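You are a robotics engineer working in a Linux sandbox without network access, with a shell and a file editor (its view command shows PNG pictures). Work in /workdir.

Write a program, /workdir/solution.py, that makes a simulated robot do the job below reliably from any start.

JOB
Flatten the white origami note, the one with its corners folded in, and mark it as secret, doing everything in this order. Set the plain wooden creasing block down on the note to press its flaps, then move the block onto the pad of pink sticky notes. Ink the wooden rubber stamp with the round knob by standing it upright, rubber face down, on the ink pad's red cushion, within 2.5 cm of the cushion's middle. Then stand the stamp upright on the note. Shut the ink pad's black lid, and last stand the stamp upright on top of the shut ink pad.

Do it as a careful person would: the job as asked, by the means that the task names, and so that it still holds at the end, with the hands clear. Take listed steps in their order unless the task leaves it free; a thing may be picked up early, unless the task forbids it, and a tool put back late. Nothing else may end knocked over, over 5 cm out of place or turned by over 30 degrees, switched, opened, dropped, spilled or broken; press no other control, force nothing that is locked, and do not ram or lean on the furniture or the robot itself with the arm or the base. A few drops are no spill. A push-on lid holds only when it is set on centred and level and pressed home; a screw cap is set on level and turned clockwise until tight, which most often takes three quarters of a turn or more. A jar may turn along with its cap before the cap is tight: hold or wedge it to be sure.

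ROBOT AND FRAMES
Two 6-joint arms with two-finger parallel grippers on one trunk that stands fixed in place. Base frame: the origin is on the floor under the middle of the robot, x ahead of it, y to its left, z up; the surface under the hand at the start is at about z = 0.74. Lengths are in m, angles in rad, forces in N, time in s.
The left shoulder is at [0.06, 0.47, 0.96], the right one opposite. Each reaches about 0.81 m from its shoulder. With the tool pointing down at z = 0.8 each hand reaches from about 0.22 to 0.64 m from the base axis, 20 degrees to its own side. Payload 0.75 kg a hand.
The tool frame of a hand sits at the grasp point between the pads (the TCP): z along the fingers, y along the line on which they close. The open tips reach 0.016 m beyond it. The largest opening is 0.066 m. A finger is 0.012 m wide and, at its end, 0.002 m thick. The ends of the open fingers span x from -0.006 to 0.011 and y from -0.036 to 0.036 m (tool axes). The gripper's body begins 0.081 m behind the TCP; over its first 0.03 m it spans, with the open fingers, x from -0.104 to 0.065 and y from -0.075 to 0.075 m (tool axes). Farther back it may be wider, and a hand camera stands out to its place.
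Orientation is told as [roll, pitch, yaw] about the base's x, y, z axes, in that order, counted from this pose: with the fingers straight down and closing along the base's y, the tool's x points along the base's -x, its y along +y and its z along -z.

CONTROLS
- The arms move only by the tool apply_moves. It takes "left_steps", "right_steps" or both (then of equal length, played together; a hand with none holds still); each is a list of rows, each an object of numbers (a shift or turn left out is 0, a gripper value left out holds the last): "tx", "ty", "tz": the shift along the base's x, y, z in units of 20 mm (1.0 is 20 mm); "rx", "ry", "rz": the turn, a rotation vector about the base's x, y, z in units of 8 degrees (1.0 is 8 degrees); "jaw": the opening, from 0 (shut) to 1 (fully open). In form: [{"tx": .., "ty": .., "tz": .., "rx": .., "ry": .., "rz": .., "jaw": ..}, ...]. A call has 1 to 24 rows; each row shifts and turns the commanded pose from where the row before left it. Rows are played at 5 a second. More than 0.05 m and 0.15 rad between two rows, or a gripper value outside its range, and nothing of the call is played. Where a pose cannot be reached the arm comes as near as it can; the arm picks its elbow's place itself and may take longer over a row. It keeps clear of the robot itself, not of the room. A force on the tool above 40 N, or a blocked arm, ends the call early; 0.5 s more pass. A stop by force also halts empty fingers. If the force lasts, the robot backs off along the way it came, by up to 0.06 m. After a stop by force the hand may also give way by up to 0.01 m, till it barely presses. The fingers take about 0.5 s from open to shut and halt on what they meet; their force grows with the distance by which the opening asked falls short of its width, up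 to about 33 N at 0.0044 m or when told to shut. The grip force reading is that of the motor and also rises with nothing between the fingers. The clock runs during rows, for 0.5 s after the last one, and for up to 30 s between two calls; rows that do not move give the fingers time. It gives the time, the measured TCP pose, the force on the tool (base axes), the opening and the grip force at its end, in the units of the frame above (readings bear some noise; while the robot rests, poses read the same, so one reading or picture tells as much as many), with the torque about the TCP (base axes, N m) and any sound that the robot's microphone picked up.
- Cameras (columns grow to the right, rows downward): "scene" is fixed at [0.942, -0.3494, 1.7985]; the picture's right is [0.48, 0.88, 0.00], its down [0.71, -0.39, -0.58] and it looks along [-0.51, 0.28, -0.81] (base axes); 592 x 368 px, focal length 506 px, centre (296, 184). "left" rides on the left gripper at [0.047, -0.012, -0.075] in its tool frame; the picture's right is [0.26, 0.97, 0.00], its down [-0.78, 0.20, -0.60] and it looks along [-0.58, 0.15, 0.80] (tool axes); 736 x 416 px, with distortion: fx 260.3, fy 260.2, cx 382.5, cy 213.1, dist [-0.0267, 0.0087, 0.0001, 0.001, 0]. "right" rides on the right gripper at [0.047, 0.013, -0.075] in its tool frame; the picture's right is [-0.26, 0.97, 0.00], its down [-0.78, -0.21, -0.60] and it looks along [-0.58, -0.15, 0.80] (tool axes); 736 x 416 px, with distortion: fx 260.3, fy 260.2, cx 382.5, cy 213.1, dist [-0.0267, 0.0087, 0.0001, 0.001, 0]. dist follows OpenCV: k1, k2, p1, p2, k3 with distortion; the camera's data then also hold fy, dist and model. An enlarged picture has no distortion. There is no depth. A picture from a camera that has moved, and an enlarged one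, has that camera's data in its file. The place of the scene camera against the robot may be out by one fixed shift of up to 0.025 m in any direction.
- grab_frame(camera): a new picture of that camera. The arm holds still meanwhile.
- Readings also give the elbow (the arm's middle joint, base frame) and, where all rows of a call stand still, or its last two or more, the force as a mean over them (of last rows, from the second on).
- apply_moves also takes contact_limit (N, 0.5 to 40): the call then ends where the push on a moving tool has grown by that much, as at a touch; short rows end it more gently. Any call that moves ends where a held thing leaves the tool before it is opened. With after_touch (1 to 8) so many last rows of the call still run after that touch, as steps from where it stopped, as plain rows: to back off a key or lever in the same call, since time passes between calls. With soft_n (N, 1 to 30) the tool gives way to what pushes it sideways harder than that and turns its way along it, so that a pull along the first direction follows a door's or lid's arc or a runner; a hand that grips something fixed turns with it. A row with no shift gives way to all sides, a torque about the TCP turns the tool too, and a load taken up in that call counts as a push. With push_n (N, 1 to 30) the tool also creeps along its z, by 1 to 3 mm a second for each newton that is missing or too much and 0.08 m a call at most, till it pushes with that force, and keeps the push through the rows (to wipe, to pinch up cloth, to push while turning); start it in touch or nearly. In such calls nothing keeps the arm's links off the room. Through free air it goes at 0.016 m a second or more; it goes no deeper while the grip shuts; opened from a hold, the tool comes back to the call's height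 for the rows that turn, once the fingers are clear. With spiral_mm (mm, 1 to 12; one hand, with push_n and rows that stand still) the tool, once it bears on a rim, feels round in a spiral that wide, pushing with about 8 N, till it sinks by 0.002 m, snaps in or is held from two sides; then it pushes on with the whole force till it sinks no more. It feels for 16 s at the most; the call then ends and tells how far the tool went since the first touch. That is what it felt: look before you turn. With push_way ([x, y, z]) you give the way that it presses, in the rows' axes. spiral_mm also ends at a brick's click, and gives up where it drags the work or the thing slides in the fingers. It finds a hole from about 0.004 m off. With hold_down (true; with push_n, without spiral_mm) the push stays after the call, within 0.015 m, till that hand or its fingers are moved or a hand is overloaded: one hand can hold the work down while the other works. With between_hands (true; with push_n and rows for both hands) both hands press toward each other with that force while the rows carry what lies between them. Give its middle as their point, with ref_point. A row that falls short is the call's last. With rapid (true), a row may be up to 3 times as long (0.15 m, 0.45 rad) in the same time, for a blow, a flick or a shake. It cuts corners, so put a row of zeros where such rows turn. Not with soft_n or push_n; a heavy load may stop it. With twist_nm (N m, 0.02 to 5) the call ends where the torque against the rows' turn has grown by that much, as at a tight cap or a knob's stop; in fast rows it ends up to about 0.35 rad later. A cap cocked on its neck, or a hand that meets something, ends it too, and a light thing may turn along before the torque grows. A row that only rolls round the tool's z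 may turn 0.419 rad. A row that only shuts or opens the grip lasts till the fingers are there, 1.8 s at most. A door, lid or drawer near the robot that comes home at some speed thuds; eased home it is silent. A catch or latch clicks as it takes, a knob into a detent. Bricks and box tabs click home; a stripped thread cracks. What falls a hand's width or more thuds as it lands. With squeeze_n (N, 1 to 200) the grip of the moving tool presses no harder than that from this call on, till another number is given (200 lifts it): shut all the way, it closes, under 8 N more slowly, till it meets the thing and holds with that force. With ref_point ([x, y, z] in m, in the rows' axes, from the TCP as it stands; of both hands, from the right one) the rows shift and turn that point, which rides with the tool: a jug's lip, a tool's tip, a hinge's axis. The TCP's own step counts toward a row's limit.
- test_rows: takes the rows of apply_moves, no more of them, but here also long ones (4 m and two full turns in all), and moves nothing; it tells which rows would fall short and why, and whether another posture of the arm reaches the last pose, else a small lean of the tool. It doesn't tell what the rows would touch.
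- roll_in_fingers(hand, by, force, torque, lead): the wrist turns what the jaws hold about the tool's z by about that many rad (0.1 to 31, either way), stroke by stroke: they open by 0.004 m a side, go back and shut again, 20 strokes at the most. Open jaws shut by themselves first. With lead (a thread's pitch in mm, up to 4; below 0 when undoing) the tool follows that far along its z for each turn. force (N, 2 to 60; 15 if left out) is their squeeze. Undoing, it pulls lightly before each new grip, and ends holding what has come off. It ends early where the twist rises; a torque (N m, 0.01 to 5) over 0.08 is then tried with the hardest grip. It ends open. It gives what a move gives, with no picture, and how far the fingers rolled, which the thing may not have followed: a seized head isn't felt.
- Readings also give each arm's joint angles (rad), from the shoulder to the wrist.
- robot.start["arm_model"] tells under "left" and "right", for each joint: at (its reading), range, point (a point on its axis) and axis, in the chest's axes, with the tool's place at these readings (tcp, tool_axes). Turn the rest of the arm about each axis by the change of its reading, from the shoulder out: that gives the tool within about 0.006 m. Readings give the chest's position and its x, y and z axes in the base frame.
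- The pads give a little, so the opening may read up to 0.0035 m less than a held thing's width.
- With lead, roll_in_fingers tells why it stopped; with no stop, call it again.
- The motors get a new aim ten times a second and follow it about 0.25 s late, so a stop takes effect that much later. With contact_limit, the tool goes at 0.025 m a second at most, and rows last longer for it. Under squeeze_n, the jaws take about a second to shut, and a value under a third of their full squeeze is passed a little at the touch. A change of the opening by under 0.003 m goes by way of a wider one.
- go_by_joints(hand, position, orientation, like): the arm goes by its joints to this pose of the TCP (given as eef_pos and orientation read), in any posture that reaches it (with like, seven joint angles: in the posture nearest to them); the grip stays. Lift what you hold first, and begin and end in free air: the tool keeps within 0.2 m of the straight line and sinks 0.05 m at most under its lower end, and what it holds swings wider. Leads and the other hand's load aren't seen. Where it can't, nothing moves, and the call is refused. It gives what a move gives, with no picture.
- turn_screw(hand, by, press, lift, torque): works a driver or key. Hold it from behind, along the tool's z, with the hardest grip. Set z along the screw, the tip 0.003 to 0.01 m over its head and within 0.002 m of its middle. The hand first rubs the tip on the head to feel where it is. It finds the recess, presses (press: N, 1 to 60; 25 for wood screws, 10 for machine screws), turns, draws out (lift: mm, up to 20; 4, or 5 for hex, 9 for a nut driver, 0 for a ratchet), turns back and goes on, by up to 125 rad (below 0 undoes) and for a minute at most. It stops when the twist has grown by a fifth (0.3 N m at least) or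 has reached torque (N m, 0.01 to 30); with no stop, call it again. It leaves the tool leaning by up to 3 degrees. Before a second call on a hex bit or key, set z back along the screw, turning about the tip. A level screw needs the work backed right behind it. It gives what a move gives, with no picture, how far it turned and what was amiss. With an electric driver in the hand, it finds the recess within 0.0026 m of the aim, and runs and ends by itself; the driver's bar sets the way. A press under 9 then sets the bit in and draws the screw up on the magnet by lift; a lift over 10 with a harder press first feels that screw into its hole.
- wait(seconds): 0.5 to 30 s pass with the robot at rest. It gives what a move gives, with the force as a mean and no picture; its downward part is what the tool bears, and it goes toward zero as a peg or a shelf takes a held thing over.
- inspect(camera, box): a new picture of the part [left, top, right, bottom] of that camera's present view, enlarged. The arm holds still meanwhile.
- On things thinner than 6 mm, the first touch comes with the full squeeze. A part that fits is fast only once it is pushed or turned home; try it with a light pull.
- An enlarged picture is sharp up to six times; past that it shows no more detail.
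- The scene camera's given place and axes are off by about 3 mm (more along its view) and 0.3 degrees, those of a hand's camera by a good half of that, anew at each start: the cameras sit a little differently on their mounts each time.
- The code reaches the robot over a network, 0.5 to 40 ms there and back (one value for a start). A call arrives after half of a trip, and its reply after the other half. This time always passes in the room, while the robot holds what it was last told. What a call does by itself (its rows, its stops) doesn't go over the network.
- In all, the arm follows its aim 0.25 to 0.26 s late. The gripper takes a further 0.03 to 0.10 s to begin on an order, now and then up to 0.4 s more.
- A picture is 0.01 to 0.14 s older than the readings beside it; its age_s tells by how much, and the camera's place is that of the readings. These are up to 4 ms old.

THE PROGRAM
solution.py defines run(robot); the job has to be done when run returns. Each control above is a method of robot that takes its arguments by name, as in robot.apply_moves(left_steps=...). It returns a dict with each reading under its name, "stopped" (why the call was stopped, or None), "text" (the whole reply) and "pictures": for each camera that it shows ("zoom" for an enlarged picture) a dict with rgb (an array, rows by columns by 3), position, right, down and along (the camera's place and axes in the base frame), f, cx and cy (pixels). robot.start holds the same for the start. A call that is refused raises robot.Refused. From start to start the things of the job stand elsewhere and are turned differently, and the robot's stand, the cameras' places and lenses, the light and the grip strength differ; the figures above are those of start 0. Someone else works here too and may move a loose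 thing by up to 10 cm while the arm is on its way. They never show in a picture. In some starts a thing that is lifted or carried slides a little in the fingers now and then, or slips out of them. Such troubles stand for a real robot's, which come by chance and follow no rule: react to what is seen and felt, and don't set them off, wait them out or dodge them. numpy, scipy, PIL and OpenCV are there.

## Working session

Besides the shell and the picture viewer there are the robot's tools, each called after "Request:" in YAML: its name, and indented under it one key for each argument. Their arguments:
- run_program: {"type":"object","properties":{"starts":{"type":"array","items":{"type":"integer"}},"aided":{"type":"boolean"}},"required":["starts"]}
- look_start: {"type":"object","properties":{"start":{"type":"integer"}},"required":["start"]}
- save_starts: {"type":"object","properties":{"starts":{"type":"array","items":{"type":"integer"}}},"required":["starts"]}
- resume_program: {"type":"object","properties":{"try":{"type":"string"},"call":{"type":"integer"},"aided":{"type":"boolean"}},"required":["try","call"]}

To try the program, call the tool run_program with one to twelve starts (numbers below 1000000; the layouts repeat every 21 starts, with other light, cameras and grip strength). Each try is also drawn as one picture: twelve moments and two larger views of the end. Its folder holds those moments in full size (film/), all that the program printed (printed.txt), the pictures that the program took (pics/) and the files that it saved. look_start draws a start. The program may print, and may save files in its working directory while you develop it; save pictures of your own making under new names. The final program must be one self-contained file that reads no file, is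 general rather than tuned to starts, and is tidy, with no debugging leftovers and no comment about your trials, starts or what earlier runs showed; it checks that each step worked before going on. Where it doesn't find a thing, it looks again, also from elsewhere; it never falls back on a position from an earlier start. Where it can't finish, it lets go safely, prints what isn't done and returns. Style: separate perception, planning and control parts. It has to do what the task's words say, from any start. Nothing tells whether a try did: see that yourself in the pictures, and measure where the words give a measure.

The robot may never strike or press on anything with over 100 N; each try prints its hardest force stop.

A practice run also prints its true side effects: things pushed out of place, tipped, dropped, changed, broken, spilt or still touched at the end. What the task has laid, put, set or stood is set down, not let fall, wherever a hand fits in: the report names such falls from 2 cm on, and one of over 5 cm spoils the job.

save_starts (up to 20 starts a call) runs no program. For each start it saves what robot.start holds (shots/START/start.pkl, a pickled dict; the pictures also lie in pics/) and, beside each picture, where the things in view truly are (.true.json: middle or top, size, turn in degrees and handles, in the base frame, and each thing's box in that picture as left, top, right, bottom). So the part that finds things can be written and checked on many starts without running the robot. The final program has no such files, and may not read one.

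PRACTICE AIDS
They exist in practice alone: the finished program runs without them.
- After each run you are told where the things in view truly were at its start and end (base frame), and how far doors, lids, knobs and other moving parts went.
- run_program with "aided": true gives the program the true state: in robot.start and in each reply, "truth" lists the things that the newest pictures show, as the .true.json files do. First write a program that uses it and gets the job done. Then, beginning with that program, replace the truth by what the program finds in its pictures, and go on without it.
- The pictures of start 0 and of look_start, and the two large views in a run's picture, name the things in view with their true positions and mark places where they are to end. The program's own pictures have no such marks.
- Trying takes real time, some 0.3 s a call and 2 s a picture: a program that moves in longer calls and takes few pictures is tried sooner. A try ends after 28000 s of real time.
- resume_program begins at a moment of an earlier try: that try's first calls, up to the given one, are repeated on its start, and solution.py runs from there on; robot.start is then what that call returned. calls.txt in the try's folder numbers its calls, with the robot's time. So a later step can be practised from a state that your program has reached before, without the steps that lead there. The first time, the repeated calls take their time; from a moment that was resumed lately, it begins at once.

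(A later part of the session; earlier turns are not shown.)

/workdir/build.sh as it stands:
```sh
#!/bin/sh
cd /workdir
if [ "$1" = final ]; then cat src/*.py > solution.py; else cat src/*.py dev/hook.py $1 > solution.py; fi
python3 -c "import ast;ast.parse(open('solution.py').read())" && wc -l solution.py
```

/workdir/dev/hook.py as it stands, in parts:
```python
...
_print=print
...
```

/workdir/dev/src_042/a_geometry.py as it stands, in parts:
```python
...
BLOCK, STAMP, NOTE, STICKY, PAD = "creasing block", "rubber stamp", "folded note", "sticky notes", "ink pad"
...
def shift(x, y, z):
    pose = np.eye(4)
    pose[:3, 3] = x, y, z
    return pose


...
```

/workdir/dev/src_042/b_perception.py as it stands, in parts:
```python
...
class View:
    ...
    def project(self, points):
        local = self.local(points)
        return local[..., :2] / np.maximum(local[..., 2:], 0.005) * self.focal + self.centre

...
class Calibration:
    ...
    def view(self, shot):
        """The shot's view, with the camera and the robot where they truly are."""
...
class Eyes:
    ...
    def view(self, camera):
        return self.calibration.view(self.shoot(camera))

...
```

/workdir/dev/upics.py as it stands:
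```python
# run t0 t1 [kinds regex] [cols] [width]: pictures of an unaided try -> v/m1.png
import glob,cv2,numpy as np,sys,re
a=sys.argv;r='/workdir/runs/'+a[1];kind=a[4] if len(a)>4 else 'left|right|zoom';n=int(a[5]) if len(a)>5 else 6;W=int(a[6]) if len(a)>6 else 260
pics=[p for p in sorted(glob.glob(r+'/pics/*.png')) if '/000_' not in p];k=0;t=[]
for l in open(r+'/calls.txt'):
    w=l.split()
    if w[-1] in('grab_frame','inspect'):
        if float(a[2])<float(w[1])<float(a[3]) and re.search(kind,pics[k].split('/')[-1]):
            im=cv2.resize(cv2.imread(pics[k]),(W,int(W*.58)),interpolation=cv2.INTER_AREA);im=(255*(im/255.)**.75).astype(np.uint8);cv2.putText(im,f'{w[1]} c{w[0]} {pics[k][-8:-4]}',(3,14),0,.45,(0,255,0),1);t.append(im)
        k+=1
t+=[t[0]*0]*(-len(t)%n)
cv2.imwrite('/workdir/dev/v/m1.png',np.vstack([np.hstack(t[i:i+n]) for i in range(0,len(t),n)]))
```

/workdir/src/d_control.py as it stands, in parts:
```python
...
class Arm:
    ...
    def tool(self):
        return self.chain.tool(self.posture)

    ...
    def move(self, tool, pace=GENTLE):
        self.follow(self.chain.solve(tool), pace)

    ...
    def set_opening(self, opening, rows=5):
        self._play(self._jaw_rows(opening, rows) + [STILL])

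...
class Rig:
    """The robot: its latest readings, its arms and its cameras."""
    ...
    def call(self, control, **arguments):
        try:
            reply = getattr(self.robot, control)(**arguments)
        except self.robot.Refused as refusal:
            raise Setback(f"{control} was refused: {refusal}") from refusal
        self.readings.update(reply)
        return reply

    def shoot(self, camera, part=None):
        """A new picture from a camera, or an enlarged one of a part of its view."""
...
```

Request:
run_program:
  starts: [137,105,88,60,63]
  aided: true

```text
start 137: the program ran to its end; ended at 151 s after 134 calls; force stops 0; side effects: none; picture: runs/047_start137/film.png
truly, at the start (base frame, m): creasing block middle [0.342, -0.338, 0.752], turned -61.0 degrees; folded note middle [0.248, -0.135, 0.744], its own corners [[0.261, -0.103, 0.761], [0.244, -0.169, 0.76], [0.221, -0.272, 0.752], [0.291, -0.002, 0.751]], 58% lying open; sticky notes middle [0.31, 0.154, 0.745], turned -66.0 degrees; rubber stamp middle [0.549, -0.24, 0.777], turned -135.0 degrees; ink pad middle [0.499, 0.047, 0.746], turned 164.0 degrees; ink pad lid middle [0.485, -0.001, 0.784], turned to 100.1 degrees (shut 0.0, open 178.0); pencil middle [0.331, -0.417, 0.827], turned -134.0 degrees; colored pencil middle [0.326, -0.422, 0.826], turned -135.0 degrees; colored pencil middle [0.32, -0.428, 0.827], turned -136.0 degrees; pencil pot middle [0.313, -0.409, 0.788], turned -135.0 degrees; eraser middle [0.283, -0.443, 0.749], turned -79.0 degrees; tape spool middle [0.263, -0.491, 0.784], turned -65.0 degrees; tape roll middle [0.261, -0.487, 0.783], turned -65.0 degrees; tape dispenser middle [0.262, -0.49, 0.768], turned -65.0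 degrees; pen cap middle [0.215, -0.486, 0.745], turned 157.0 degrees; letter sheet middle [0.597, 0.286, 0.74], its own corners [[0.566, 0.46, 0.74], [0.421, 0.3, 0.74], [0.629, 0.113, 0.74], [0.773, 0.273, 0.74]], 100% lying open
truly, at the end (base frame, m): creasing block middle [0.342, -0.338, 0.752], turned -61.0 degrees; folded note middle [0.252, -0.118, 0.742], its own corners [[0.268, -0.087, 0.761], [0.245, -0.152, 0.76], [0.212, -0.252, 0.746], [0.307, 0.011, 0.745]], 58% lying open; sticky notes middle [0.31, 0.154, 0.745], turned -66.0 degrees; rubber stamp middle [0.279, -0.111, 0.778], turned -118.0 degrees; ink pad middle [0.498, 0.048, 0.746], turned 164.0 degrees; ink pad lid middle [0.484, 0.0, 0.784], turned to 100.3 degrees (shut 0.0, open 178.0); pencil middle [0.331, -0.417, 0.827], turned -134.0 degrees; colored pencil middle [0.32, -0.428, 0.827], turned -136.0 degrees; colored pencil middle [0.326, -0.422, 0.826], turned -135.0 degrees; pencil pot middle [0.313, -0.409, 0.788], turned -135.0 degrees; tape spool middle [0.263, -0.491, 0.784], turned -65.0 degrees; tape roll middle [0.261, -0.487, 0.783], turned -65.0 degrees; eraser middle [0.283, -0.443, 0.749], turned -79.0 degrees; tape dispenser middle [0.262, -0.49, 0.768], turned -65.0 degrees; black pen middle [0.192, -0.54, 0.745], turned 157.0 degrees; used-up tape core middle [0.202, -0.654, 0.749], turned -135.0 degrees
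truly, parts that move: ink pad lid turns from 0 (shut) to 178 (open) degrees: 100.1 at the start, 100.1 to 100.3 on the way, 100.3 at the end; crayon case lid turns from 0 (shut) to 115 (open) degrees: -0 at the start, -0 to -0 on the way, -0 at the end; hole punch lever turns from 0 (shut) to 27 (open) degrees: -0 at the start, -0 to -0 on the way, -0 at the end; embosser lever turns from 0 (shut) to 18 (open) degrees: -0 at the start, -0 to -0 on the way, -0 at the end
left R0.64 t33 at[14.4, -16.9] h176 | 0(6,1) [0 0] z4 o24 | 3(5,1) [0 0] z4 o24 | 6(-1,1) [0 1] z3 o24 | 9(-2,1) [0 0] z3 o24 | 12(-6,1) [ 3 14] RED z3 o24 | 15(-8,1) [ 0 -1] RED z4 o24 | 18(-13,1) [2 2] RED z4 o24

start 105: the program ran to its end; ended at 123 s after 126 calls; force stops 0; side effects: none; picture: runs/047_start105/film.png
truly, at the start (base frame, m): creasing block middle [0.469, -0.259, 0.752], turned 123.0 degrees; folded note middle [0.319, -0.135, 0.744], its own corners [[0.331, -0.103, 0.761], [0.314, -0.169, 0.76], [0.292, -0.272, 0.752], [0.362, -0.002, 0.751]], 58% lying open; sticky notes middle [0.4, 0.11, 0.745], turned 53.0 degrees; rubber stamp middle [0.525, -0.189, 0.777], turned -135.0 degrees; ink pad middle [0.53, 0.068, 0.746], turned -11.0 degrees; ink pad lid middle [0.54, 0.117, 0.784], turned to 100.1 degrees (shut 0.0, open 178.0); pencil middle [0.402, -0.417, 0.827], turned -134.0 degrees; colored pencil middle [0.396, -0.422, 0.826], turned -135.0 degrees; colored pencil middle [0.39, -0.428, 0.827], turned -136.0 degrees; pencil pot middle [0.383, -0.409, 0.788], turned -135.0 degrees; eraser middle [0.354, -0.443, 0.749], turned -79.0 degrees; tape spool middle [0.333, -0.491, 0.784], turned -65.0 degrees; tape roll middle [0.332, -0.487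, 0.783], turned -65.0 degrees; tape dispenser middle [0.333, -0.49, 0.768], turned -65.0 degrees; pen cap middle [0.286, -0.486, 0.745], turned 157.0 degrees; black pen middle [0.263, -0.54, 0.745], turned 157.0 degrees
truly, at the end (base frame, m): creasing block middle [0.469, -0.259, 0.752], turned 123.0 degrees; folded note middle [0.312, -0.127, 0.743], its own corners [[0.327, -0.096, 0.761], [0.306, -0.161, 0.76], [0.278, -0.263, 0.746], [0.361, 0.004, 0.746]], 58% lying open; sticky notes middle [0.4, 0.11, 0.745], turned 53.0 degrees; rubber stamp middle [0.345, -0.133, 0.778], turned -106.0 degrees; ink pad middle [0.531, 0.068, 0.746], turned -11.0 degrees; ink pad lid middle [0.541, 0.117, 0.784], turned to 100.2 degrees (shut 0.0, open 178.0); colored pencil middle [0.39, -0.428, 0.827], turned -136.0 degrees; colored pencil middle [0.396, -0.422, 0.826], turned -135.0 degrees; pencil middle [0.402, -0.417, 0.827], turned -134.0 degrees; pencil pot middle [0.383, -0.409, 0.788], turned -135.0 degrees; tape spool middle [0.333, -0.491, 0.784], turned -65.0 degrees; tape roll middle [0.332, -0.487, 0.783], turned -65.0 degrees; eraser middle [0.354, -0.443, 0.749], turned -79.0 degrees; tape dispenser middle [0.333, -0.49, 0.768], turned -65.0 degrees; pen cap middle [0.286, -0.486, 0.745], turned 157.0 degrees; black pen middle [0.263, -0.54, 0.745], turned 157.0 degrees
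truly, parts that move: ink pad lid turns from 0 (shut) to 178 (open) degrees: 100.1 at the start, 100.1 to 100.2 on the way, 100.2 at the end; crayon case lid turns from 0 (shut) to 115 (open) degrees: -0 at the start, -0 to -0 on the way, -0 at the end; hole punch lever turns from 0 (shut) to 27 (open) degrees: -0 at the start, -0 to -0 on the way, -0 at the end
right R0.44 t53 at[3.6, -22.8] h1 | 0(2,3) [0 0] z4 o25 | 3(-1,3) [0 0] z4 o25 | 6(-3,3) [-1 12] RED z4 o25 | 9(-6,3) [-5 -7] RED z4 o25 | 12(-9,3) [0 3] RED z4 o25

start 88: the program ran to its end; ended at 147 s after 147 calls; force stops 0; side effects: none; picture: runs/047_start88/film.png
truly, at the start (base frame, m): creasing block middle [0.495, -0.304, 0.752], turned 77.0 degrees; folded note middle [0.283, -0.1, 0.744], its own corners [[0.296, -0.068, 0.761], [0.279, -0.134, 0.76], [0.257, -0.237, 0.752], [0.327, 0.033, 0.751]], 58% lying open; sticky notes middle [0.25, 0.095, 0.745], turned 8.0 degrees; rubber stamp middle [0.478, -0.222, 0.777], turned -135.0 degrees; ink pad middle [0.432, 0.074, 0.746], turned -102.0 degrees; ink pad lid middle [0.481, 0.064, 0.784], turned to 100.1 degrees (shut 0.0, open 178.0); pencil middle [0.366, -0.381, 0.827], turned -134.0 degrees; colored pencil middle [0.361, -0.387, 0.826], turned -135.0 degrees; colored pencil middle [0.355, -0.393, 0.827], turned -136.0 degrees; pencil pot middle [0.348, -0.374, 0.788], turned -135.0 degrees; eraser middle [0.319, -0.407, 0.749], turned -79.0 degrees; tape spool middle [0.298, -0.455, 0.784], turned -65.0 degrees; tape roll middle [0.296, -0.451, 0.783], turned -65.0 degrees; tape dispenser middle [0.297, -0.455, 0.768], turned -65.0 degrees; pen cap middle [0.251, -0.45, 0.745], turned 157.0 degrees
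truly, at the end (base frame, m): creasing block middle [0.495, -0.304, 0.752], turned 77.0 degrees; folded note middle [0.273, -0.089, 0.743], its own corners [[0.289, -0.059, 0.759], [0.266, -0.123, 0.76], [0.234, -0.224, 0.747], [0.327, 0.039, 0.744]], 58% lying open; sticky notes middle [0.25, 0.095, 0.745], turned 8.0 degrees; rubber stamp middle [0.305, -0.1, 0.778], turned -106.0 degrees; ink pad middle [0.433, 0.075, 0.746], turned -102.0 degrees; ink pad lid middle [0.482, 0.065, 0.784], turned to 100.2 degrees (shut 0.0, open 178.0); colored pencil middle [0.355, -0.393, 0.827], turned -136.0 degrees; colored pencil middle [0.361, -0.387, 0.826], turned -135.0 degrees; pencil middle [0.366, -0.381, 0.827], turned -134.0 degrees; pencil pot middle [0.348, -0.374, 0.788], turned -135.0 degrees; tape spool middle [0.298, -0.455, 0.784], turned -65.0 degrees; tape roll middle [0.296, -0.451, 0.783], turned -65.0 degrees; tape dispenser middle [0.297, -0.455, 0.768], turned -65.0 degrees; eraser middle [0.319, -0.407, 0.749], turned -79.0 degrees; pen cap middle [0.251, -0.45, 0.745], turned 157.0 degrees; black pen middle [0.228, -0.505, 0.745], turned 157.0 degrees
truly, parts that move: ink pad lid turns from 0 (shut) to 178 (open) degrees: 100.1 at the start, 100.1 to 100.2 on the way, 100.2 at the end; crayon case lid turns from 0 (shut) to 115 (open) degrees: -0 at the start, -0 to -0 on the way, -0 at the end; hole punch lever turns from 0 (shut) to 27 (open) degrees: -0 at the start, -0 to -0 on the way, -0 at the end
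left R0.63 t31 at[2.1, -21.1] h180 | 0(2,2) [0 0] z4 o25 | 3(-1,2) [-1  2] z4 o25 | 6(-4,1) [1 6] z4 o25 | 9(-7,2) [0 6] z4 o25 | 12(-11,0) [1 0] RED z4 o25 | 15(-12,0) [-5 -7] RED z3 o25 | 18(-16,1) [-4 -3] RED z10 o24

start 60: the program ran to its end; ended at 126 s after 119 calls; force stops 0; side effects: none; picture: runs/047_start60/film.png
truly, at the start (base frame, m): creasing block middle [0.419, -0.271, 0.752], turned -2.0 degrees; folded note middle [0.319, -0.135, 0.744], its own corners [[0.331, -0.103, 0.761], [0.314, -0.169, 0.76], [0.292, -0.272, 0.752], [0.362, -0.002, 0.751]], 58% lying open; sticky notes middle [0.411, 0.079, 0.745], turned -21.0 degrees; rubber stamp middle [0.538, -0.158, 0.777], turned -135.0 degrees; ink pad middle [0.584, -0.02, 0.746], turned -29.0 degrees; ink pad lid middle [0.608, 0.024, 0.784], turned to 100.1 degrees (shut 0.0, open 178.0); pencil middle [0.402, -0.417, 0.827], turned -134.0 degrees; colored pencil middle [0.396, -0.422, 0.826], turned -135.0 degrees; colored pencil middle [0.39, -0.428, 0.827], turned -136.0 degrees; pencil pot middle [0.383, -0.409, 0.788], turned -135.0 degrees; eraser middle [0.354, -0.443, 0.749], turned -79.0 degrees; tape spool middle [0.333, -0.491, 0.784], turned -65.0 degrees; tape roll middle [0.332, -0.487, 0.783], turned -65.0 degrees; tape dispenser middle [0.333, -0.49, 0.768], turned -65.0 degrees; pen cap middle [0.286, -0.486, 0.745], turned 157.0 degrees; black pen middle [0.263, -0.54, 0.745], turned 157.0 degrees
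truly, at the end (base frame, m): creasing block middle [0.419, -0.271, 0.752], turned -2.0 degrees; folded note middle [0.317, -0.159, 0.742], its own corners [[0.341, -0.135, 0.761], [0.3, -0.189, 0.76], [0.237, -0.274, 0.746], [0.409, -0.054, 0.745]], 58% lying open; sticky notes middle [0.411, 0.079, 0.745], turned -21.0 degrees; rubber stamp middle [0.339, -0.177, 0.778], turned -129.0 degrees; ink pad middle [0.584, -0.019, 0.746], turned -29.0 degrees; ink pad lid middle [0.608, 0.025, 0.784], turned to 100.1 degrees (shut 0.0, open 178.0); colored pencil middle [0.39, -0.428, 0.827], turned -136.0 degrees; colored pencil middle [0.396, -0.422, 0.826], turned -135.0 degrees; pencil middle [0.402, -0.417, 0.827], turned -134.0 degrees; pencil pot middle [0.383, -0.409, 0.788], turned -135.0 degrees; tape spool middle [0.333, -0.491, 0.784], turned -65.0 degrees; tape roll middle [0.332, -0.487, 0.783], turned -65.0 degrees; eraser middle [0.354, -0.443, 0.749], turned -79.0 degrees; tape dispenser middle [0.333, -0.49, 0.768], turned -65.0 degrees; pen cap middle [0.286, -0.486, 0.745], turned 157.0 degrees; black pen middle [0.263, -0.54, 0.745], turned 157.0 degrees
truly, parts that move: ink pad lid turns from 0 (shut) to 178 (open) degrees: 100.1 at the start, 100.1 to 100.1 on the way, 100.1 at the end; crayon case lid turns from 0 (shut) to 115 (open) degrees: -0 at the start, -0 to -0 on the way, -0 at the end; hole punch lever turns from 0 (shut) to 27 (open) degrees: -0 at the start, -0 to -0 on the way, -0 at the end; embosser lever turns from 0 (shut) to 18 (open) degrees: -0 at the start, -0 to -0 on the way, -0 at the end
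right R0.43 t42 at[-3.4, -23.6] h179 | 0(0,2) [0 0] z3 o24 | 3(-4,5) [ 2 -3] z3 o24 | 6(-7,5) [  1 -12] RED z4 o24 | 9(-10,6) [-3 -6] RED z3 o24 | 12(-12,4) [-3 -6] RED z3 o24

start 63: the program ran to its end; ended at 153 s after 138 calls; force stops 0; side effects: none; picture: runs/047_start63/film.png
truly, at the start (base frame, m): creasing block middle [0.469, -0.259, 0.752], turned 123.0 degrees; folded note middle [0.319, -0.135, 0.744], its own corners [[0.331, -0.103, 0.761], [0.314, -0.169, 0.76], [0.292, -0.272, 0.752], [0.362, -0.002, 0.751]], 58% lying open; sticky notes middle [0.4, 0.11, 0.745], turned 53.0 degrees; rubber stamp middle [0.525, -0.189, 0.777], turned -135.0 degrees; ink pad middle [0.53, 0.068, 0.746], turned -11.0 degrees; ink pad lid middle [0.54, 0.117, 0.784], turned to 100.1 degrees (shut 0.0, open 178.0); pencil middle [0.402, -0.417, 0.827], turned -134.0 degrees; colored pencil middle [0.396, -0.422, 0.826], turned -135.0 degrees; colored pencil middle [0.39, -0.428, 0.827], turned -136.0 degrees; pencil pot middle [0.383, -0.409, 0.788], turned -135.0 degrees; eraser middle [0.354, -0.443, 0.749], turned -79.0 degrees; tape spool middle [0.333, -0.491, 0.784], turned -65.0 degrees; tape roll middle [0.332, -0.487, 0.783], turned -65.0 degrees; tape dispenser middle [0.333, -0.49, 0.768], turned -65.0 degrees; pen cap middle [0.286, -0.486, 0.745], turned 157.0 degrees; letter sheet middle [0.668, 0.287, 0.74], its own corners [[0.637, 0.46, 0.74], [0.492, 0.3, 0.74], [0.7, 0.113, 0.74], [0.844, 0.273, 0.74]], 100% lying open
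truly, at the end (base frame, m): creasing block middle [0.469, -0.259, 0.752], turned 123.0 degrees; folded note middle [0.31, -0.125, 0.742], its own corners [[0.317, -0.091, 0.761], [0.311, -0.159, 0.76], [0.305, -0.265, 0.746], [0.33, 0.013, 0.745]], 58% lying open; sticky notes middle [0.4, 0.11, 0.745], turned 53.0 degrees; rubber stamp middle [0.339, -0.127, 0.778], turned -94.0 degrees; ink pad middle [0.532, 0.069, 0.746], turned -11.0 degrees; ink pad lid middle [0.542, 0.119, 0.784], turned to 100.2 degrees (shut 0.0, open 178.0); tape spool middle [0.333, -0.491, 0.784], turned -65.0 degrees; tape roll middle [0.332, -0.487, 0.783], turned -65.0 degrees; colored pencil middle [0.39, -0.428, 0.827], turned -136.0 degrees; colored pencil middle [0.396, -0.422, 0.826], turned -135.0 degrees; pencil middle [0.402, -0.417, 0.827], turned -134.0 degrees; tape dispenser middle [0.333, -0.49, 0.768], turned -65.0 degrees; black pen middle [0.263, -0.54, 0.745], turned 157.0 degrees; pen cap middle [0.286, -0.486, 0.745], turned 157.0 degrees; pencil pot middle [0.383, -0.409, 0.788], turned -135.0 degrees; used-up tape core middle [0.272, -0.654, 0.749], turned -135.0 degrees
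truly, parts that move: ink pad lid turns from 0 (shut) to 178 (open) degrees: 100.1 at the start, 100.1 to 100.2 on the way, 100.2 at the end; crayon case lid turns from 0 (shut) to 115 (open) degrees: -0 at the start, -0 to -0 on the way, -0 at the end; hole punch lever turns from 0 (shut) to 27 (open) degrees: -0 at the start, -0 to -0 on the way, -0 at the end
right R0.44 t52 at[1.9, -20.1] h1 | 0(2,3) [0 0] z4 o24 | 3(-2,3) [0 4] z4 o24 | 6(-5,2) [-1  6] RED z4 o24 | 9(-8,3) [-11 -15] RED z4 o24 | 12(-10,4) [ 4 16] RED z4 o24
```

```bash
cd /workdir && cat > dev/x_shake.py <<'EOF'
def run(robot):
    rig=Rig(robot);arm=rig.arms['left'];other=rig.arms['right'];sc=rig.shoot('scene')
    def look(label):
        c=sc.view.project(arm.tool[:3,3]-[0,0.03,.04]);rig.shoot('scene',np.append(c-[80,50],c+[80,50]))
        n=_T[NOTE];_print(label,n['centre'],[c[2] for c in n['own_corners']],'stamp',_T[STAMP]['centre'],_T[STAMP]['tilt'],arm.opening,np.round(other.tool[:3,3],3))
    def mv(side,rows,**k): return rig.call('apply_moves',**{side+'_steps':rows},**k)['stopped']
    look('start')
    arm.move(shift(0,0,0.782-_T[STAMP]['centre'][2])@arm.tool);look('down')
    other.set_opening(0.002)
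    rig.call('go_by_joints',hand='right',position=[0.325,-0.14,0.83],orientation=[0.6,0,0]);look('over')
    other.move(shift(0,0,0.78-other.tool[2,3])@other.tool)
    for _ in range(14):
        z=other.tool[2,3];other.move(shift(0,0,-0.003)@other.tool)
        if z-other.tool[2,3]<0.0012 and z<0.768: break
    other.move(shift(0,0,-0.003)@other.tool)
    look('pinned')
    for k in range(4):
        arm.move(shift(0,0.005,0.015)@arm.tool);look('lift')
    other.move(shift(0,-0.02,0.06)@other.tool);look('free')
EOF
./build.sh dev/x_shake.py
```

```text
2029 solution.py
```

Request:
resume_program:
  try: "042_start143"
  call: 257
  aided: true

```text
start 143: the program ran to its end; ended at 298 s after 26 calls; force stops 0; side effects: stamp is still touched; picture: runs/048_start143/film.png
truly, at the start (base frame, m): creasing block middle [0.464, -0.287, 0.752], turned 177.0 degrees; folded note middle [0.319, -0.064, 0.744], its own corners [[0.331, -0.032, 0.761], [0.314, -0.098, 0.76], [0.292, -0.202, 0.752], [0.362, 0.069, 0.751]], 58% lying open; sticky notes middle [0.349, 0.19, 0.745], turned 89.0 degrees; rubber stamp middle [0.584, -0.163, 0.777], turned -135.0 degrees; ink pad middle [0.559, 0.046, 0.746], turned -30.0 degrees; ink pad lid middle [0.584, 0.089, 0.784], turned to 100.1 degrees (shut 0.0, open 178.0); pencil middle [0.402, -0.346, 0.827], turned -134.0 degrees; colored pencil middle [0.396, -0.352, 0.826], turned -135.0 degrees; colored pencil middle [0.39, -0.357, 0.827], turned -136.0 degrees; pencil pot middle [0.383, -0.339, 0.788], turned -135.0 degrees; eraser middle [0.354, -0.372, 0.749], turned -79.0 degrees; tape spool middle [0.333, -0.42, 0.784], turned -65.0 degrees; tape roll middle [0.331, -0.416, 0.783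], turned -65.0 degrees; tape dispenser middle [0.332, -0.419, 0.768], turned -65.0 degrees; pen cap middle [0.286, -0.415, 0.745], turned 157.0 degrees; letter sheet middle [0.668, 0.357, 0.74], its own corners [[0.637, 0.531, 0.74], [0.492, 0.37, 0.74], [0.7, 0.183, 0.74], [0.844, 0.344, 0.74]], 100% lying open
truly, at the end (base frame, m): creasing block middle [0.35, 0.19, 0.762], turned -90.0 degrees; folded note middle [0.311, -0.049, 0.745], its own corners [[0.326, -0.017, 0.76], [0.305, -0.083, 0.76], [0.277, -0.183, 0.754], [0.359, 0.081, 0.759]], 58% lying open; sticky notes middle [0.356, 0.189, 0.745], turned 89.0 degrees; rubber stamp middle [0.323, -0.031, 0.857], turned -10.0 degrees; ink pad middle [0.559, 0.047, 0.746], turned -30.0 degrees; ink pad lid middle [0.559, 0.046, 0.755], turned to -0.0 degrees (shut 0.0, open 178.0); pencil pot middle [0.383, -0.339, 0.788], turned -135.0 degrees; pencil middle [0.402, -0.346, 0.827], turned -134.0 degrees; colored pencil middle [0.396, -0.352, 0.826], turned -135.0 degrees; colored pencil middle [0.39, -0.357, 0.827], turned -136.0 degrees; eraser middle [0.354, -0.372, 0.749], turned -79.0 degrees; tape roll middle [0.331, -0.416, 0.783], turned -65.0 degrees; tape spool middle [0.333, -0.42, 0.784], turned -65.0 degrees; tape dispenser middle [0.332, -0.419, 0.768], turned -65.0 degrees; pen cap middle [0.286, -0.415, 0.745], turned 157.0 degrees; black pen middle [0.263, -0.469, 0.745], turned 157.0 degrees
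truly, parts that move: ink pad lid turns from 0 (shut) to 178 (open) degrees: 100.1 at the start, -0 to 100.1 on the way, -0 at the end
start [0.311, -0.046, 0.766] [0.78, 0.766, 0.755, 0.808] stamp [0.32, -0.049, 0.824] 2 0.0239 [ 0.344 -0.499  1.003]
down [0.309, -0.052, 0.749] [0.76, 0.76, 0.745, 0.769] stamp [0.321, -0.052, 0.796] 3 0.0239 [ 0.344 -0.499  1.003]
over [0.308, -0.051, 0.748] [0.759, 0.76, 0.747, 0.767] stamp [0.321, -0.052, 0.795] 3 0.0239 [ 0.325 -0.141  0.83 ]
pinned [0.309, -0.046, 0.749] [0.76, 0.76, 0.741, 0.78] stamp [0.321, -0.051, 0.793] 3 0.0239 [ 0.322 -0.143  0.756]
lift [0.31, -0.048, 0.762] [0.778, 0.761, 0.742, 0.808] stamp [0.323, -0.048, 0.811] 3 0.0239 [ 0.321 -0.142  0.756]
lift [0.309, -0.051, 0.77] [0.779, 0.76, 0.742, 0.814] stamp [0.321, -0.043, 0.826] 3 0.0239 [ 0.322 -0.142  0.756]
lift [0.311, -0.045, 0.745] [0.758, 0.76, 0.741, 0.762] stamp [0.323, -0.037, 0.842] 3 0.0239 [ 0.322 -0.142  0.756]
lift [0.311, -0.045, 0.745] [0.757, 0.76, 0.741, 0.761] stamp [0.323, -0.031, 0.856] 3 0.0239 [ 0.322 -0.142  0.756]
free [0.311, -0.049, 0.745] [0.76, 0.76, 0.754, 0.759] stamp [0.323, -0.031, 0.857] 3 0.0239 [ 0.321 -0.163  0.809]
```

```bash
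cd /workdir && sed -n '1,105p;144,400p' src/c_planning.py
```

```text
# ======================================================================================
# Planning
# ======================================================================================

BARRED = 100.0  # cost of what cannot be done
STOPOVER, STAIN = 4.0, 36.0  # costs of leaving a thing on the desk on its way, and of the stamp's ink touching the desk
AMPLE = 0.04  # clearance beyond which nothing is gained
CARRY_HEIGHT = 0.04  # of a carried thing's underside over the desk
TRAVEL_HEIGHT = 0.12  # of an empty hand's grasp point over the desk
TIP_GAP = 0.007  # between the fingertips and the surface under a grasped block
HEADINGS = np.arange(0, 360, 15)


@lru_cache(maxsize=None)
def hand_points(opening_mm):
    return np.vstack([solid.skin(0.012) for solid in fingers(opening_mm)]
                     + [solid.skin(0.022) for solid in HAND_BODY + [HAND_CAMERA]])


@lru_cache(maxsize=None)
def thing_points(name):
    return np.vstack([solid.skin(0.012) for solid in solids_of(SHAPES[name], np.eye(4))])


def clearance(points, solids):
    """For each row of points, the least distance to any of the solids."""
    least = np.full(points.shape[:-1], AMPLE)
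    lowest, highest = points.min((0, 1)), points.max((0, 1))
    for solid in solids:
        low, high = solid.corners.min(0) - AMPLE, solid.corners.max(0) + AMPLE
        if (low < highest).all() and (high > lowest).all():
            near = ((points > low) & (points < high)).all(-1)
            least[near] = np.minimum(least[near], solid.distance(points[near]))
    return least.min(-1)


def crowding(room):
    return 8 * ramp(room, 0.03, 0.002) ** 3 + BARRED * ramp(room, 0.002, 0)


def strain(arm, tools):
    """Cost of holding each tool pose; it grows toward full stretch, the joints' ends and a straight wrist."""
    postures = arm.chain.solve(tools) - arm.offsets
    stretch = norm(arm.chain.wrist(tools), axis=-1) / (arm.chain.upper + arm.chain.fore)
    room = np.minimum(postures - arm.chain.limits[:, 0], arm.chain.limits[:, 1] - postures).min(-1)
    forearm_roll, bend, wrist_roll = np.moveaxis(abs(postures[..., 3:]), -1, 0)
    return (2 * ramp(stretch, 0.88, 0.97) ** 2 + 30 * ramp(stretch, 0.94, 0.99) ** 2
            + 3 * ramp(room, 0.2, 0.02) ** 2 + 4 * ramp(bend, 0.6, 0.2) ** 2
            + 0.2 * forearm_roll ** 2 + 0.06 * wrist_roll ** 2
            + BARRED * ((stretch > 0.99) | (room < 0.02) | (bend < 0.2) | (forearm_roll > 2.3)))


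def attitudes(headings, tilts, leans=(0,)):
    """Tool orientations by heading, tilt about the closing line and lean of that line (in degrees), with these."""
    heading, tilt, sideways = (grid.ravel() * DEG for grid in np.meshgrid(headings, tilts, leans))
    return turn(Z, heading) @ turn(X, sideways) @ turn(Y, -tilt) @ TOOL_DOWN, heading, tilt, sideways


def underside(name, pose):
    return carry(pose, thing_points(name))[:, Z].min()


def clear_opening(name, pose):
    """The opening with which the fingers come down on a thing and leave it."""
    return 0.038 if on_its_side(name, pose) else {BLOCK: 0.05, STAMP: 0.056}[name]


def grip_base(pose):
    """The frame, in the block's own, on which the fingers come down: along two parallel faces if it is on its side."""
    if on_its_side(BLOCK, pose):
        return shift(0, 0.0035, 0.012) @ turn(X, -np.sign(pose[Z, Y]) * np.pi / 2) @ shift(0, 0, -TIP_GAP)
    return inv(nearest_rest(BLOCK, pose)) if overturned(BLOCK, pose) else np.eye(4)


def grasps_of(name, pose):
    """Tool poses in a thing's frame by which it can be taken, and their costs."""
    if name == STAMP:
        lying = lean(pose) > 45 * DEG
        turns, _, tilt, sideways = attitudes(HEADINGS, range(-90, 91, 10) if lying else range(0, 61, 10), (-12, 0, 12))
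        grasps = shift(0, 0, KNOB_HEIGHT) @ turns @ shift(-0.003, 0, -0.005 if lying else 0.002)
        return grasps, tilt ** 2 + 10 * sideways ** 2
    if on_its_side(name, pose):
        offsets = (-0.024, 0, 0.024)
        turns, heading, tilt, sideways = attitudes((0, 180), range(-40, 41, 20))
    else:
        offsets = (-0.029, -0.016, 0, 0.016, 0.029)
        turns, heading, tilt, sideways = attitudes((-30, 0, 30, 150, 180, 210), range(-40, 41, 10), (-10, 0, 10))
    turns = turns @ shift(0, 0, -TIP_REACH / 2)
    tips = np.vstack([finger.corners for finger in fingers(round(clear_opening(name, pose) * 1000))])
    turns[:, Z, 3] += TIP_GAP - 0.017 * abs(sideways) - spread_over(turns, tips)[..., Z].min(1)
    costs = 1.5 * tilt ** 2 + 14 * abs(sideways) + 24 * abs(np.sin(heading))
    return (np.vstack([grip_base(pose) @ shift(along, 0, 0) @ turns for along in offsets]),
            np.concatenate([costs + 80 * abs(along) for along in offsets]))


def squared(name, grasps):
    """Grasps as they are once the jaws are shut: these turn a block that they meet askew."""
    pads = grasps @ shift(0, 0, TIP_REACH / 2)
    skew = np.arcsin(pads[..., X, Y]) * np.sign(pads[..., Y, Y]) if name == BLOCK else 0
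    pads[..., :3] = turn(Z, skew) @ pads[..., :3]
    return pads @ shift(0, 0, -TIP_REACH / 2)



def hover_over(name, pose, grasp):
    """The tool's pose while it holds a thing at carrying height over a resting pose."""
    return shift(0, 0, max(0.025, DESK_Z + CARRY_HEIGHT - underside(name, pose))) @ pose @ grasp


def at_height(tool, height):
    """A tool pose raised, if need be, to a height over the desk."""
    return shift(0, 0, max(0, DESK_Z + height - tool[Z, 3])) @ tool


@dataclass
class Transfer:
    """One pick and place. `stopover` is where the thing is left if one grasp cannot take it to the target."""
    side: str
    grasp: np.ndarray
    cost: float
    stopover: np.ndarray = None


class Planner:
    """Chooses arms, grasps, goals and routes. Of an arm it reads chain, offsets, posture, tool and opening."""

    def __init__(self, world, arms):
        self.world, self.arms = world, arms

    def hold_costs(self, side, name, poses, grasps):
        """Cost of coming down on a thing and holding it, for each of its poses (all on one level) and each grasp."""
        tools = (poses[:, None] @ grasps).reshape(-1, 4, 4)
        keys = (tools.reshape(-1, 16) @ np.sqrt(np.arange(2, 18))).round(7)
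        _, first, back = np.unique(keys, return_index=True, return_inverse=True)
        tools, floor = tools[first], underside(name, poses[0])
        solids = [solid for solid in self.world.solids(without=(name, NOTE))
                  if solid.corners[:, Z].max() > floor + 0.003]
        hand = hand_points(round(clear_opening(name, poses[0]) * 1000))
        costs = strain(self.arms[side], tools)
        in_reach = np.flatnonzero(costs < BARRED)
        for start in range(0, len(in_reach), 300):
            chosen = in_reach[start:start + 300]
            points = spread_over(tools[chosen], hand)
            room = np.minimum(clearance(points, solids), clearance(points + [0, 0, 0.035], solids))
            room = np.minimum(room, points[:, hand[:, Z] < -0.05, Z].min(1) - DESK_Z)
            costs[chosen] += crowding(room) + BARRED * (points[..., Z].min(1) < floor - 0.002)
        return costs[back].reshape(len(poses), len(grasps))

    def leave_costs(self, side, name, goals, grasps):
        """Cost of leaving a thing at each goal from each grasp."""
        poses, costs = goals
        lifted = spread_over(poses, thing_points(name)) + [0, 0, 0.025]
        costs = costs + crowding(clearance(lifted, self.world.solids(without=(name, NOTE))))
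        return self.hold_costs(side, name, poses, grasps) + costs[:, None]

    def stopovers(self, name, inked, bare_desk, count=10):
        """Goals on free parts of the desk that both arms reach well."""
        spots = work_grid(0.02, DESK_Z).reshape(-1, 3)
        room = np.min([solid.distance(spots + [0, 0, height]) for solid in self.world.solids(without=(name,))
                       for height in (0, 0.07)], axis=0)
        farthest = np.max([norm((spots - arm.chain.shoulder)[:, :2], axis=1) for arm in self.arms.values()], axis=0)
        costs = (4 * ramp(room, 0.09, 0.05) ** 2 + BARRED * (room < 0.05) + 3 * (1 - bare_desk(spots))
                 + 2 * norm(spots - self.world.poses[name][:3, 3], axis=1))
        ranks, chosen = costs + 3 * ramp(farthest, 0.55, 0.75), []
        for _ in range(count):
            chosen.append(ranks.argmin())
            ranks[norm(spots - spots[chosen[-1]], axis=1) < 0.05] = np.inf
        places = [shift(*spot) for spot in spots[chosen]]
        goals = [goals_at(rest, places, costs[chosen] + cost)
                 for rest, cost in ways_to_leave(name, self.world.poses[name], inked)]
        return tuple(np.concatenate(part) for part in zip(*goals))

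    def transfer(self, name, target, inked, bare_desk, failed):
        """The next pick and place that brings a thing to a target, if possible unlike those that have failed."""
        pose = self.world.poses[name]
        grasps, grasp_costs = grasps_of(name, pose)
        holds, goals = squared(name, grasps), goals_on(self.world, name, target)
        take = {side: self.hold_costs(side, name, pose[None], grasps)[0] + grasp_costs for side in self.arms}
        for plan in failed:
            take[plan.side] += 2 * ramp(abs(grasps - plan.grasp).max((1, 2)), 0.6, 0)
        leave = {side: self.leave_costs(side, name, goals, holds).min(0) for side in self.arms}
        plans = [Transfer(side, grasps[costs.argmin()], costs.min() + overturned(name, pose) * 0.7 * BARRED)
                 for side in self.arms for costs in [take[side] + leave[side]]]
        if min(plan.cost for plan in plans) > 2 + min(cost for _, cost in ways_to_leave(name, pose, inked)):
            stops, stop_costs = self.stopovers(name, inked, bare_desk)
            at_stop = {side: self.leave_costs(side, name, (stops, stop_costs), holds) for side in self.arms}
            if overturned(name, pose):
                regrasps, regrasp_costs = grasps_of(name, stops[0])
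                onward = [self.hold_costs(side, name, stops, regrasps) + regrasp_costs for side in self.arms]
            else:
                onward = [at_stop[side] - stop_costs[:, None] + grasp_costs + leave[side] for side in self.arms]
            for side in self.arms:
                costs = take[side] + at_stop[side] + np.min(onward, axis=(0, 2))[:, None]
                stop, grasp = np.unravel_index(costs.argmin(), costs.shape)
                plans.append(Transfer(side, grasps[grasp], costs.min(), stops[stop]))
        best = min(plans, key=lambda plan: plan.cost)
        if best.cost >= BARRED:
            raise Setback(f"no hand can take the {name} to the {target}")
        return best

    def goal(self, side, name, grasp, goals):
        """The best of the goals for a thing that is already held; None if none is within reach."""
        costs = self.leave_costs(side, name, goals, grasp[None])[:, 0]
        costs += [1.5 * norm(turn_between(self.world.poses[name], pose)) ** 0.5 for pose in goals[0]]
        return goals[0][costs.argmin()] if costs.min() < BARRED else None

    def route(self, side, end, load=None):
        """Postures that take a hand, and the thing named by `load`, to a pose: up, across or around, and down."""
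        arm, start = self.arms[side], self.arms[side].tool
        solids = self.world.solids(without=(load, NOTE))
        for other in self.arms.values():
            solids += other.chain.solids(other.posture, other.opening) if other is not arm else []
        points = hand_points(round(arm.opening * 1000))
        if load:
            points = np.vstack([points, carry(inv(start) @ self.world.poses[load], thing_points(load))])
        lowest = min(start[Z, 3], end[Z, 3]) - DESK_Z
        if load:
            lowest = max(lowest, start[Z, 3] - underside(load, self.world.poses[load]) + CARRY_HEIGHT - 0.005)
        elif gap(start, end) > 0.04:
            lowest = max(lowest, TRAVEL_HEIGHT)
        detours = [np.zeros(3)] + [radius * turn(Z, angle)[:3, X] for radius in (0.06, 0.12)
                                   for angle in np.arange(8) * np.pi / 4]
        options = sorted((((30 if load else 6) * rise + 8 * norm(detour), rise, detour)
                          for rise in (0, 0.02, 0.04, 0.07, 0.11, 0.16, 0.21) for detour in detours),
                         key=lambda option: option[0])
        best_cost, best = np.inf, None
        for cost, rise, detour in options:
            if cost >= best_cost - 0.3:
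                break
            tools = self._path(arm, start, end, lowest + rise, detour)
            swept, postures, strains = spread_over(tools, points), arm.chain.solve(tools), strain(arm, tools)
            risks = crowding(np.minimum(clearance(swept, solids), swept[..., Z].min(1) - DESK_Z) - 0.006)
            leeway = ramp(np.minimum(*(norm(swept - ends, axis=2).max(1) for ends in swept[[0, -1]])), 0.06, 0.03)
            cost += (np.max(risks - leeway * risks[[0, -1]].max()).clip(0) + strains.max() - strains[[0, -1]].max()
                     + BARRED * (abs(np.diff(postures, axis=0)).max() > 0.8))
            if cost < best_cost:
                best_cost, best = cost, postures
        if best_cost >= BARRED:
            raise Setback(f"the {side} hand has no clear way")
        return best

    @staticmethod
    def _path(arm, start, end, height, detour):
        """Tool poses along a path; across, the tool turns as it does when the joints turn evenly."""
        up, over = at_height(start, height), at_height(end, height)
        share = np.linspace(0, 1, 21)[:, None]
        across = arm.chain.tool(np.linspace(arm.chain.solve(up), arm.chain.solve(over), len(share)))
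        across[:, :3, 3] = (1 - share) * up[:3, 3] + share * over[:3, 3] + np.sin(np.pi * share) * detour
        return np.vstack([np.linspace(start, up, 5)[:-1], across, np.linspace(over, end, 5)[1:]])

    def lid_stroke(self):
        """The arm, and the poses of its shut fingers, that push the lid from behind along its arc till it is shut."""
        pad, opened = self.world.poses[PAD], self.world.lid_angle
        lid, others = [LID.moved(pad @ lid_pose(opened))], self.world.solids(without=(PAD, NOTE))
        outward = (pad @ lid_pose(opened))[:3, Z]
        turns, _, tilts, _ = attitudes(HEADINGS, range(0, 51, 10))
        best = BARRED, None, None
        for (side, arm), along, run_up in product(self.arms.items(), (0, -0.03, 0.03), (0.022, 0.035, 0.05, 0.065)):
            arc = (pad @ lid_pose(np.linspace(opened, 0, 9)) @ shift(along, -0.022, LID_TOP))[:, :3, 3]
            tips = np.vstack([arc[0] + run_up * outward, arc])
            for attitude, tilt in zip(turns, tilts):
                tools = np.tile(attitude, (len(tips), 1, 1))
                tools[:, :3, 3] = tips - TIP_REACH * attitude[:3, Z] + [0, 0, 0.006 * np.sin(tilt)]
                hooking = max(attitude[:3, Z] @ pad[:3, Y], 0)
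                cost = (strain(arm, tools).max() + tilt ** 2 + 6 * hooking ** 2 + 40 * abs(along) + 10 * run_up
                        + 0.5 * (attitude[:3, Y] @ pad[:3, Y]) ** 2)
                if cost < best[0]:
                    points = spread_over(tools, hand_points(0))
                    cost += (crowding(clearance(points, others).min()) + crowding(2 * clearance(points[:1], lid)[0])
                             + BARRED * (points[..., Z].min() < DESK_Z + 0.005))
                    best = min(best, (cost, side, tools), key=lambda option: option[0])
        if best[1] is None:
            raise Setback("no hand can get behind the lid")
        return best[1:]

    def above_shoulder_line(self, side, heading, distance, height, facing=None, tilt=0.0):
        """A tool pose at a heading and distance from an arm's shoulder, its camera facing outward or a point."""
        x, y, _ = self.arms[side].chain.shoulder
        place = shift(x, y, DESK_Z + height) @ turn(Z, heading) @ shift(distance, 0, 0)
        if facing is not None:
            ahead, left, _ = carry(inv(place), facing)
            place = place @ turn(Z, np.clip(np.arctan2(left, ahead), -2, 2))
        return place @ turn(Y, -tilt) @ TOOL_DOWN

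    def parking(self, side, eye):
        """A pose on the arm's own side in which it hides least of the desk from the scene camera."""
        arm, spots = self.arms[side], work_grid(0.03, DESK_Z).reshape(-1, 3)
        weights = np.exp(-(norm(spots - spots.mean(0), axis=1) / 0.3) ** 2)

        def hidden(tool):
            solids = arm.chain.solids(arm.chain.solve(tool), FULL_OPENING)
            return weights @ np.any([solid.grown(0.02).hides(eye, spots) for solid in solids], axis=0)

        outward = np.sign(arm.chain.shoulder[Y])
        tools = [self.above_shoulder_line(side, outward * angle * DEG, 0.29, 0.26) for angle in (-10, 5, 20, 35)]
        return tools[np.argmin([hidden(tool) + 1.5 * rank for rank, tool in enumerate(tools)])]

    def lookouts(self, side, point):
        """Poses, above everything on the desk, from which a hand's camera sees a point from different sides."""
        x, y, _ = point - self.arms[side].chain.shoulder
        heading, inward = np.arctan2(y, x), -np.sign(self.arms[side].chain.shoulder[Y])
        return [self.above_shoulder_line(side, heading + inward * aside * DEG, distance, 0.23, point, tilt * DEG)
                for aside, distance, tilt in ((-25, 0.5, 0), (20, 0.46, -10), (0, 0.36, 0))]
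```

```bash
cd /workdir && grep -h "GLIMPSE ('folded" runs/03[3-9]*/trace.txt runs/041*/trace.txt runs/047*/trace.txt | awk '{print $NF}' | sort -n | tr '\n' ' '; echo; cat dev/x_drop.py | head -30; sed -n '/^class World/,/^class /p' src/a_geometry.py | head -70; sed -n '135,150p;285,295p' src/b_perception.py
```

```text
0.03 0.26 0.26 0.4 
_tr=Job.travel;_dr={}
def _travel(s,arm,tool):
    if s.load and 'done' not in _dr:
        rng=_dr.setdefault('rng',np.random.default_rng(int(abs(s.rig.robot.start['left_eef_pos'][0])*1e4)))
        k=_dr.setdefault('k',int(rng.choice([2,3,3,4,4,5])));seen=_dr.setdefault('seen',[])
        if not any(l is s.load for l in seen): seen.append(s.load)
        if len(seen)==k:
            _dr['done']=1;route=s.planner.route(arm.side,tool,s.load.name);n=int(rng.integers(8,22))
            arm.follow(route[:n],STEADY)
            P=s.world.poses[s.load.name]=arm.tool@inv(s.load.grasp);m=shift(*arm.tool[:3,3])
            ax=[P[:3,0],-P[:3,0]] if s.load.name==BLOCK else [turn(Z,a)[:3,0] for a in rng.uniform(0,6.3,3)]
            c=[m@twist(np.r_[0,0,.005,a*(1.0 if s.load.name==BLOCK else .6)])@inv(m)@arm.tool for a in ax]
            arm.move(min(c,key=lambda t:strain(arm,t)),STEADY);arm._play([{'jaw':1.0},STILL,STILL,STILL]);arm.move(shift(0,0,.04)@arm.tool,STEADY);arm._play([{'jaw':0.0},STILL,STILL])
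            s.rig.shoot(arm.side);s.rig.shoot('scene');t=_T.get(s.load.name,{})
            raise Setback(f"TEST DROP {k} {t.get('centre')} tilt {t.get('tilt')}")
    _tr(s,arm,tool)
Job.travel=_travel
class World:
    """What is known about the desk."""
    poses: dict = field(default_factory=dict)
    lid_angle: float = LID_OPEN
    note_colour: str = "white"
    clutter: list = field(default_factory=list)

    def shape(self, name):
        if name == NOTE:
            return [(self.note_colour, [NOTE_SHEET])]
        return pad_shape(self.lid_angle) if name == PAD else SHAPES[name]

    def solids(self, without=()):
        things = [solid for name, pose in self.poses.items() if name not in without
                  for solid in solids_of(self.shape(name), pose)]
        return things + self.clutter + [PLATFORM]

    def support(self, point):
        """The thing (None: the desk) that bears what stands over a point, and the height of its top."""
        pad_top = CUSHION_TOP if self.lid_angle > 0 else LID_TOP
        for name, top in ((PAD, pad_top), (STICKY, STICKY_TOP), (NOTE, NOTE_TOP)):
            if name in self.poses:
                x, y, _ = carry(inv(self.poses[name]), point)
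                if self.shape(name)[0][1][0].distance(np.array([x, y, 0])) < 1e-5:
                    return name, DESK_Z + top
        return None, DESK_Z

    def settled(self, name):
        """A thing's pose, lying as it can rest and at the height of what bears it."""
        pose = self.poses[name]
        rest = nearest_rest(name, pose)
        x_axis, _, _, place = (pose @ inv(rest))[:3].T
        level = self.support(place)[1] if name in (STAMP, BLOCK) else DESK_Z
        return shift(*place[:2], level) @ turn(Z, np.arctan2(x_axis[Y], x_axis[X])) @ rest


# ======================================================================================
# Kinematics
# ======================================================================================

TOOL_DOWN = np.diag([-1.0, 1.0, -1.0, 1.0])
FLANGE = turn(Y, -np.pi / 2) @ TOOL_DOWN
MOVING_JOINTS = [0, 1, 3, 4, 5, 6]


class Chain:
class Sighting:
    pose: np.ndarray
    support: float  # share of the outline in view that lies on edges
    fill: float  # how well the colour inside the outline fits
    shown: float  # share of the outline that is in view

    @property
    def score(self):
        return self.support * ramp(self.fill, 0.1, 0.3) * ramp(self.shown, 0.12, 0.32) + 0.1 * self.fill * self.shown

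    @property
    def sure(self):
        return self.score > SURE


@dataclass
def track(view, world, name, spread=RESTING, pose=None):
    """Look for a thing close to where it is thought to be."""
    pose = world.settled(name) if pose is None else pose
    shape, solids = world.shape(name), world.solids(without=(name, NOTE))
    unmoved = refine(view.suited_to(pose[:3, 3]), shape, pose, solids, spread)
    if unmoved.score > CONVINCING:
        return unmoved
    guesses = [(shape, spun(pose, angle * DEG)) for angle in (0, -10, 10, -20, 20)]
    return max(unmoved, best_resting_fit(view, guesses, solids, 0.02, spread, keep=2), key=lambda s: s.score)
```

```bash
cd /workdir/dev && export OPENBLAS_NUM_THREADS=1; grep -n wait ../runs/042_start138/calls.txt | tr '\n' ';'; python3 upics.py 042_start138 55 300 'zoom' 8 195
```

```text
63:63 89.4 s wait;92:92 132.7 s wait;125:125 175.1 s wait;156:156 211.7 s wait;210:210 282.6 s wait;
```

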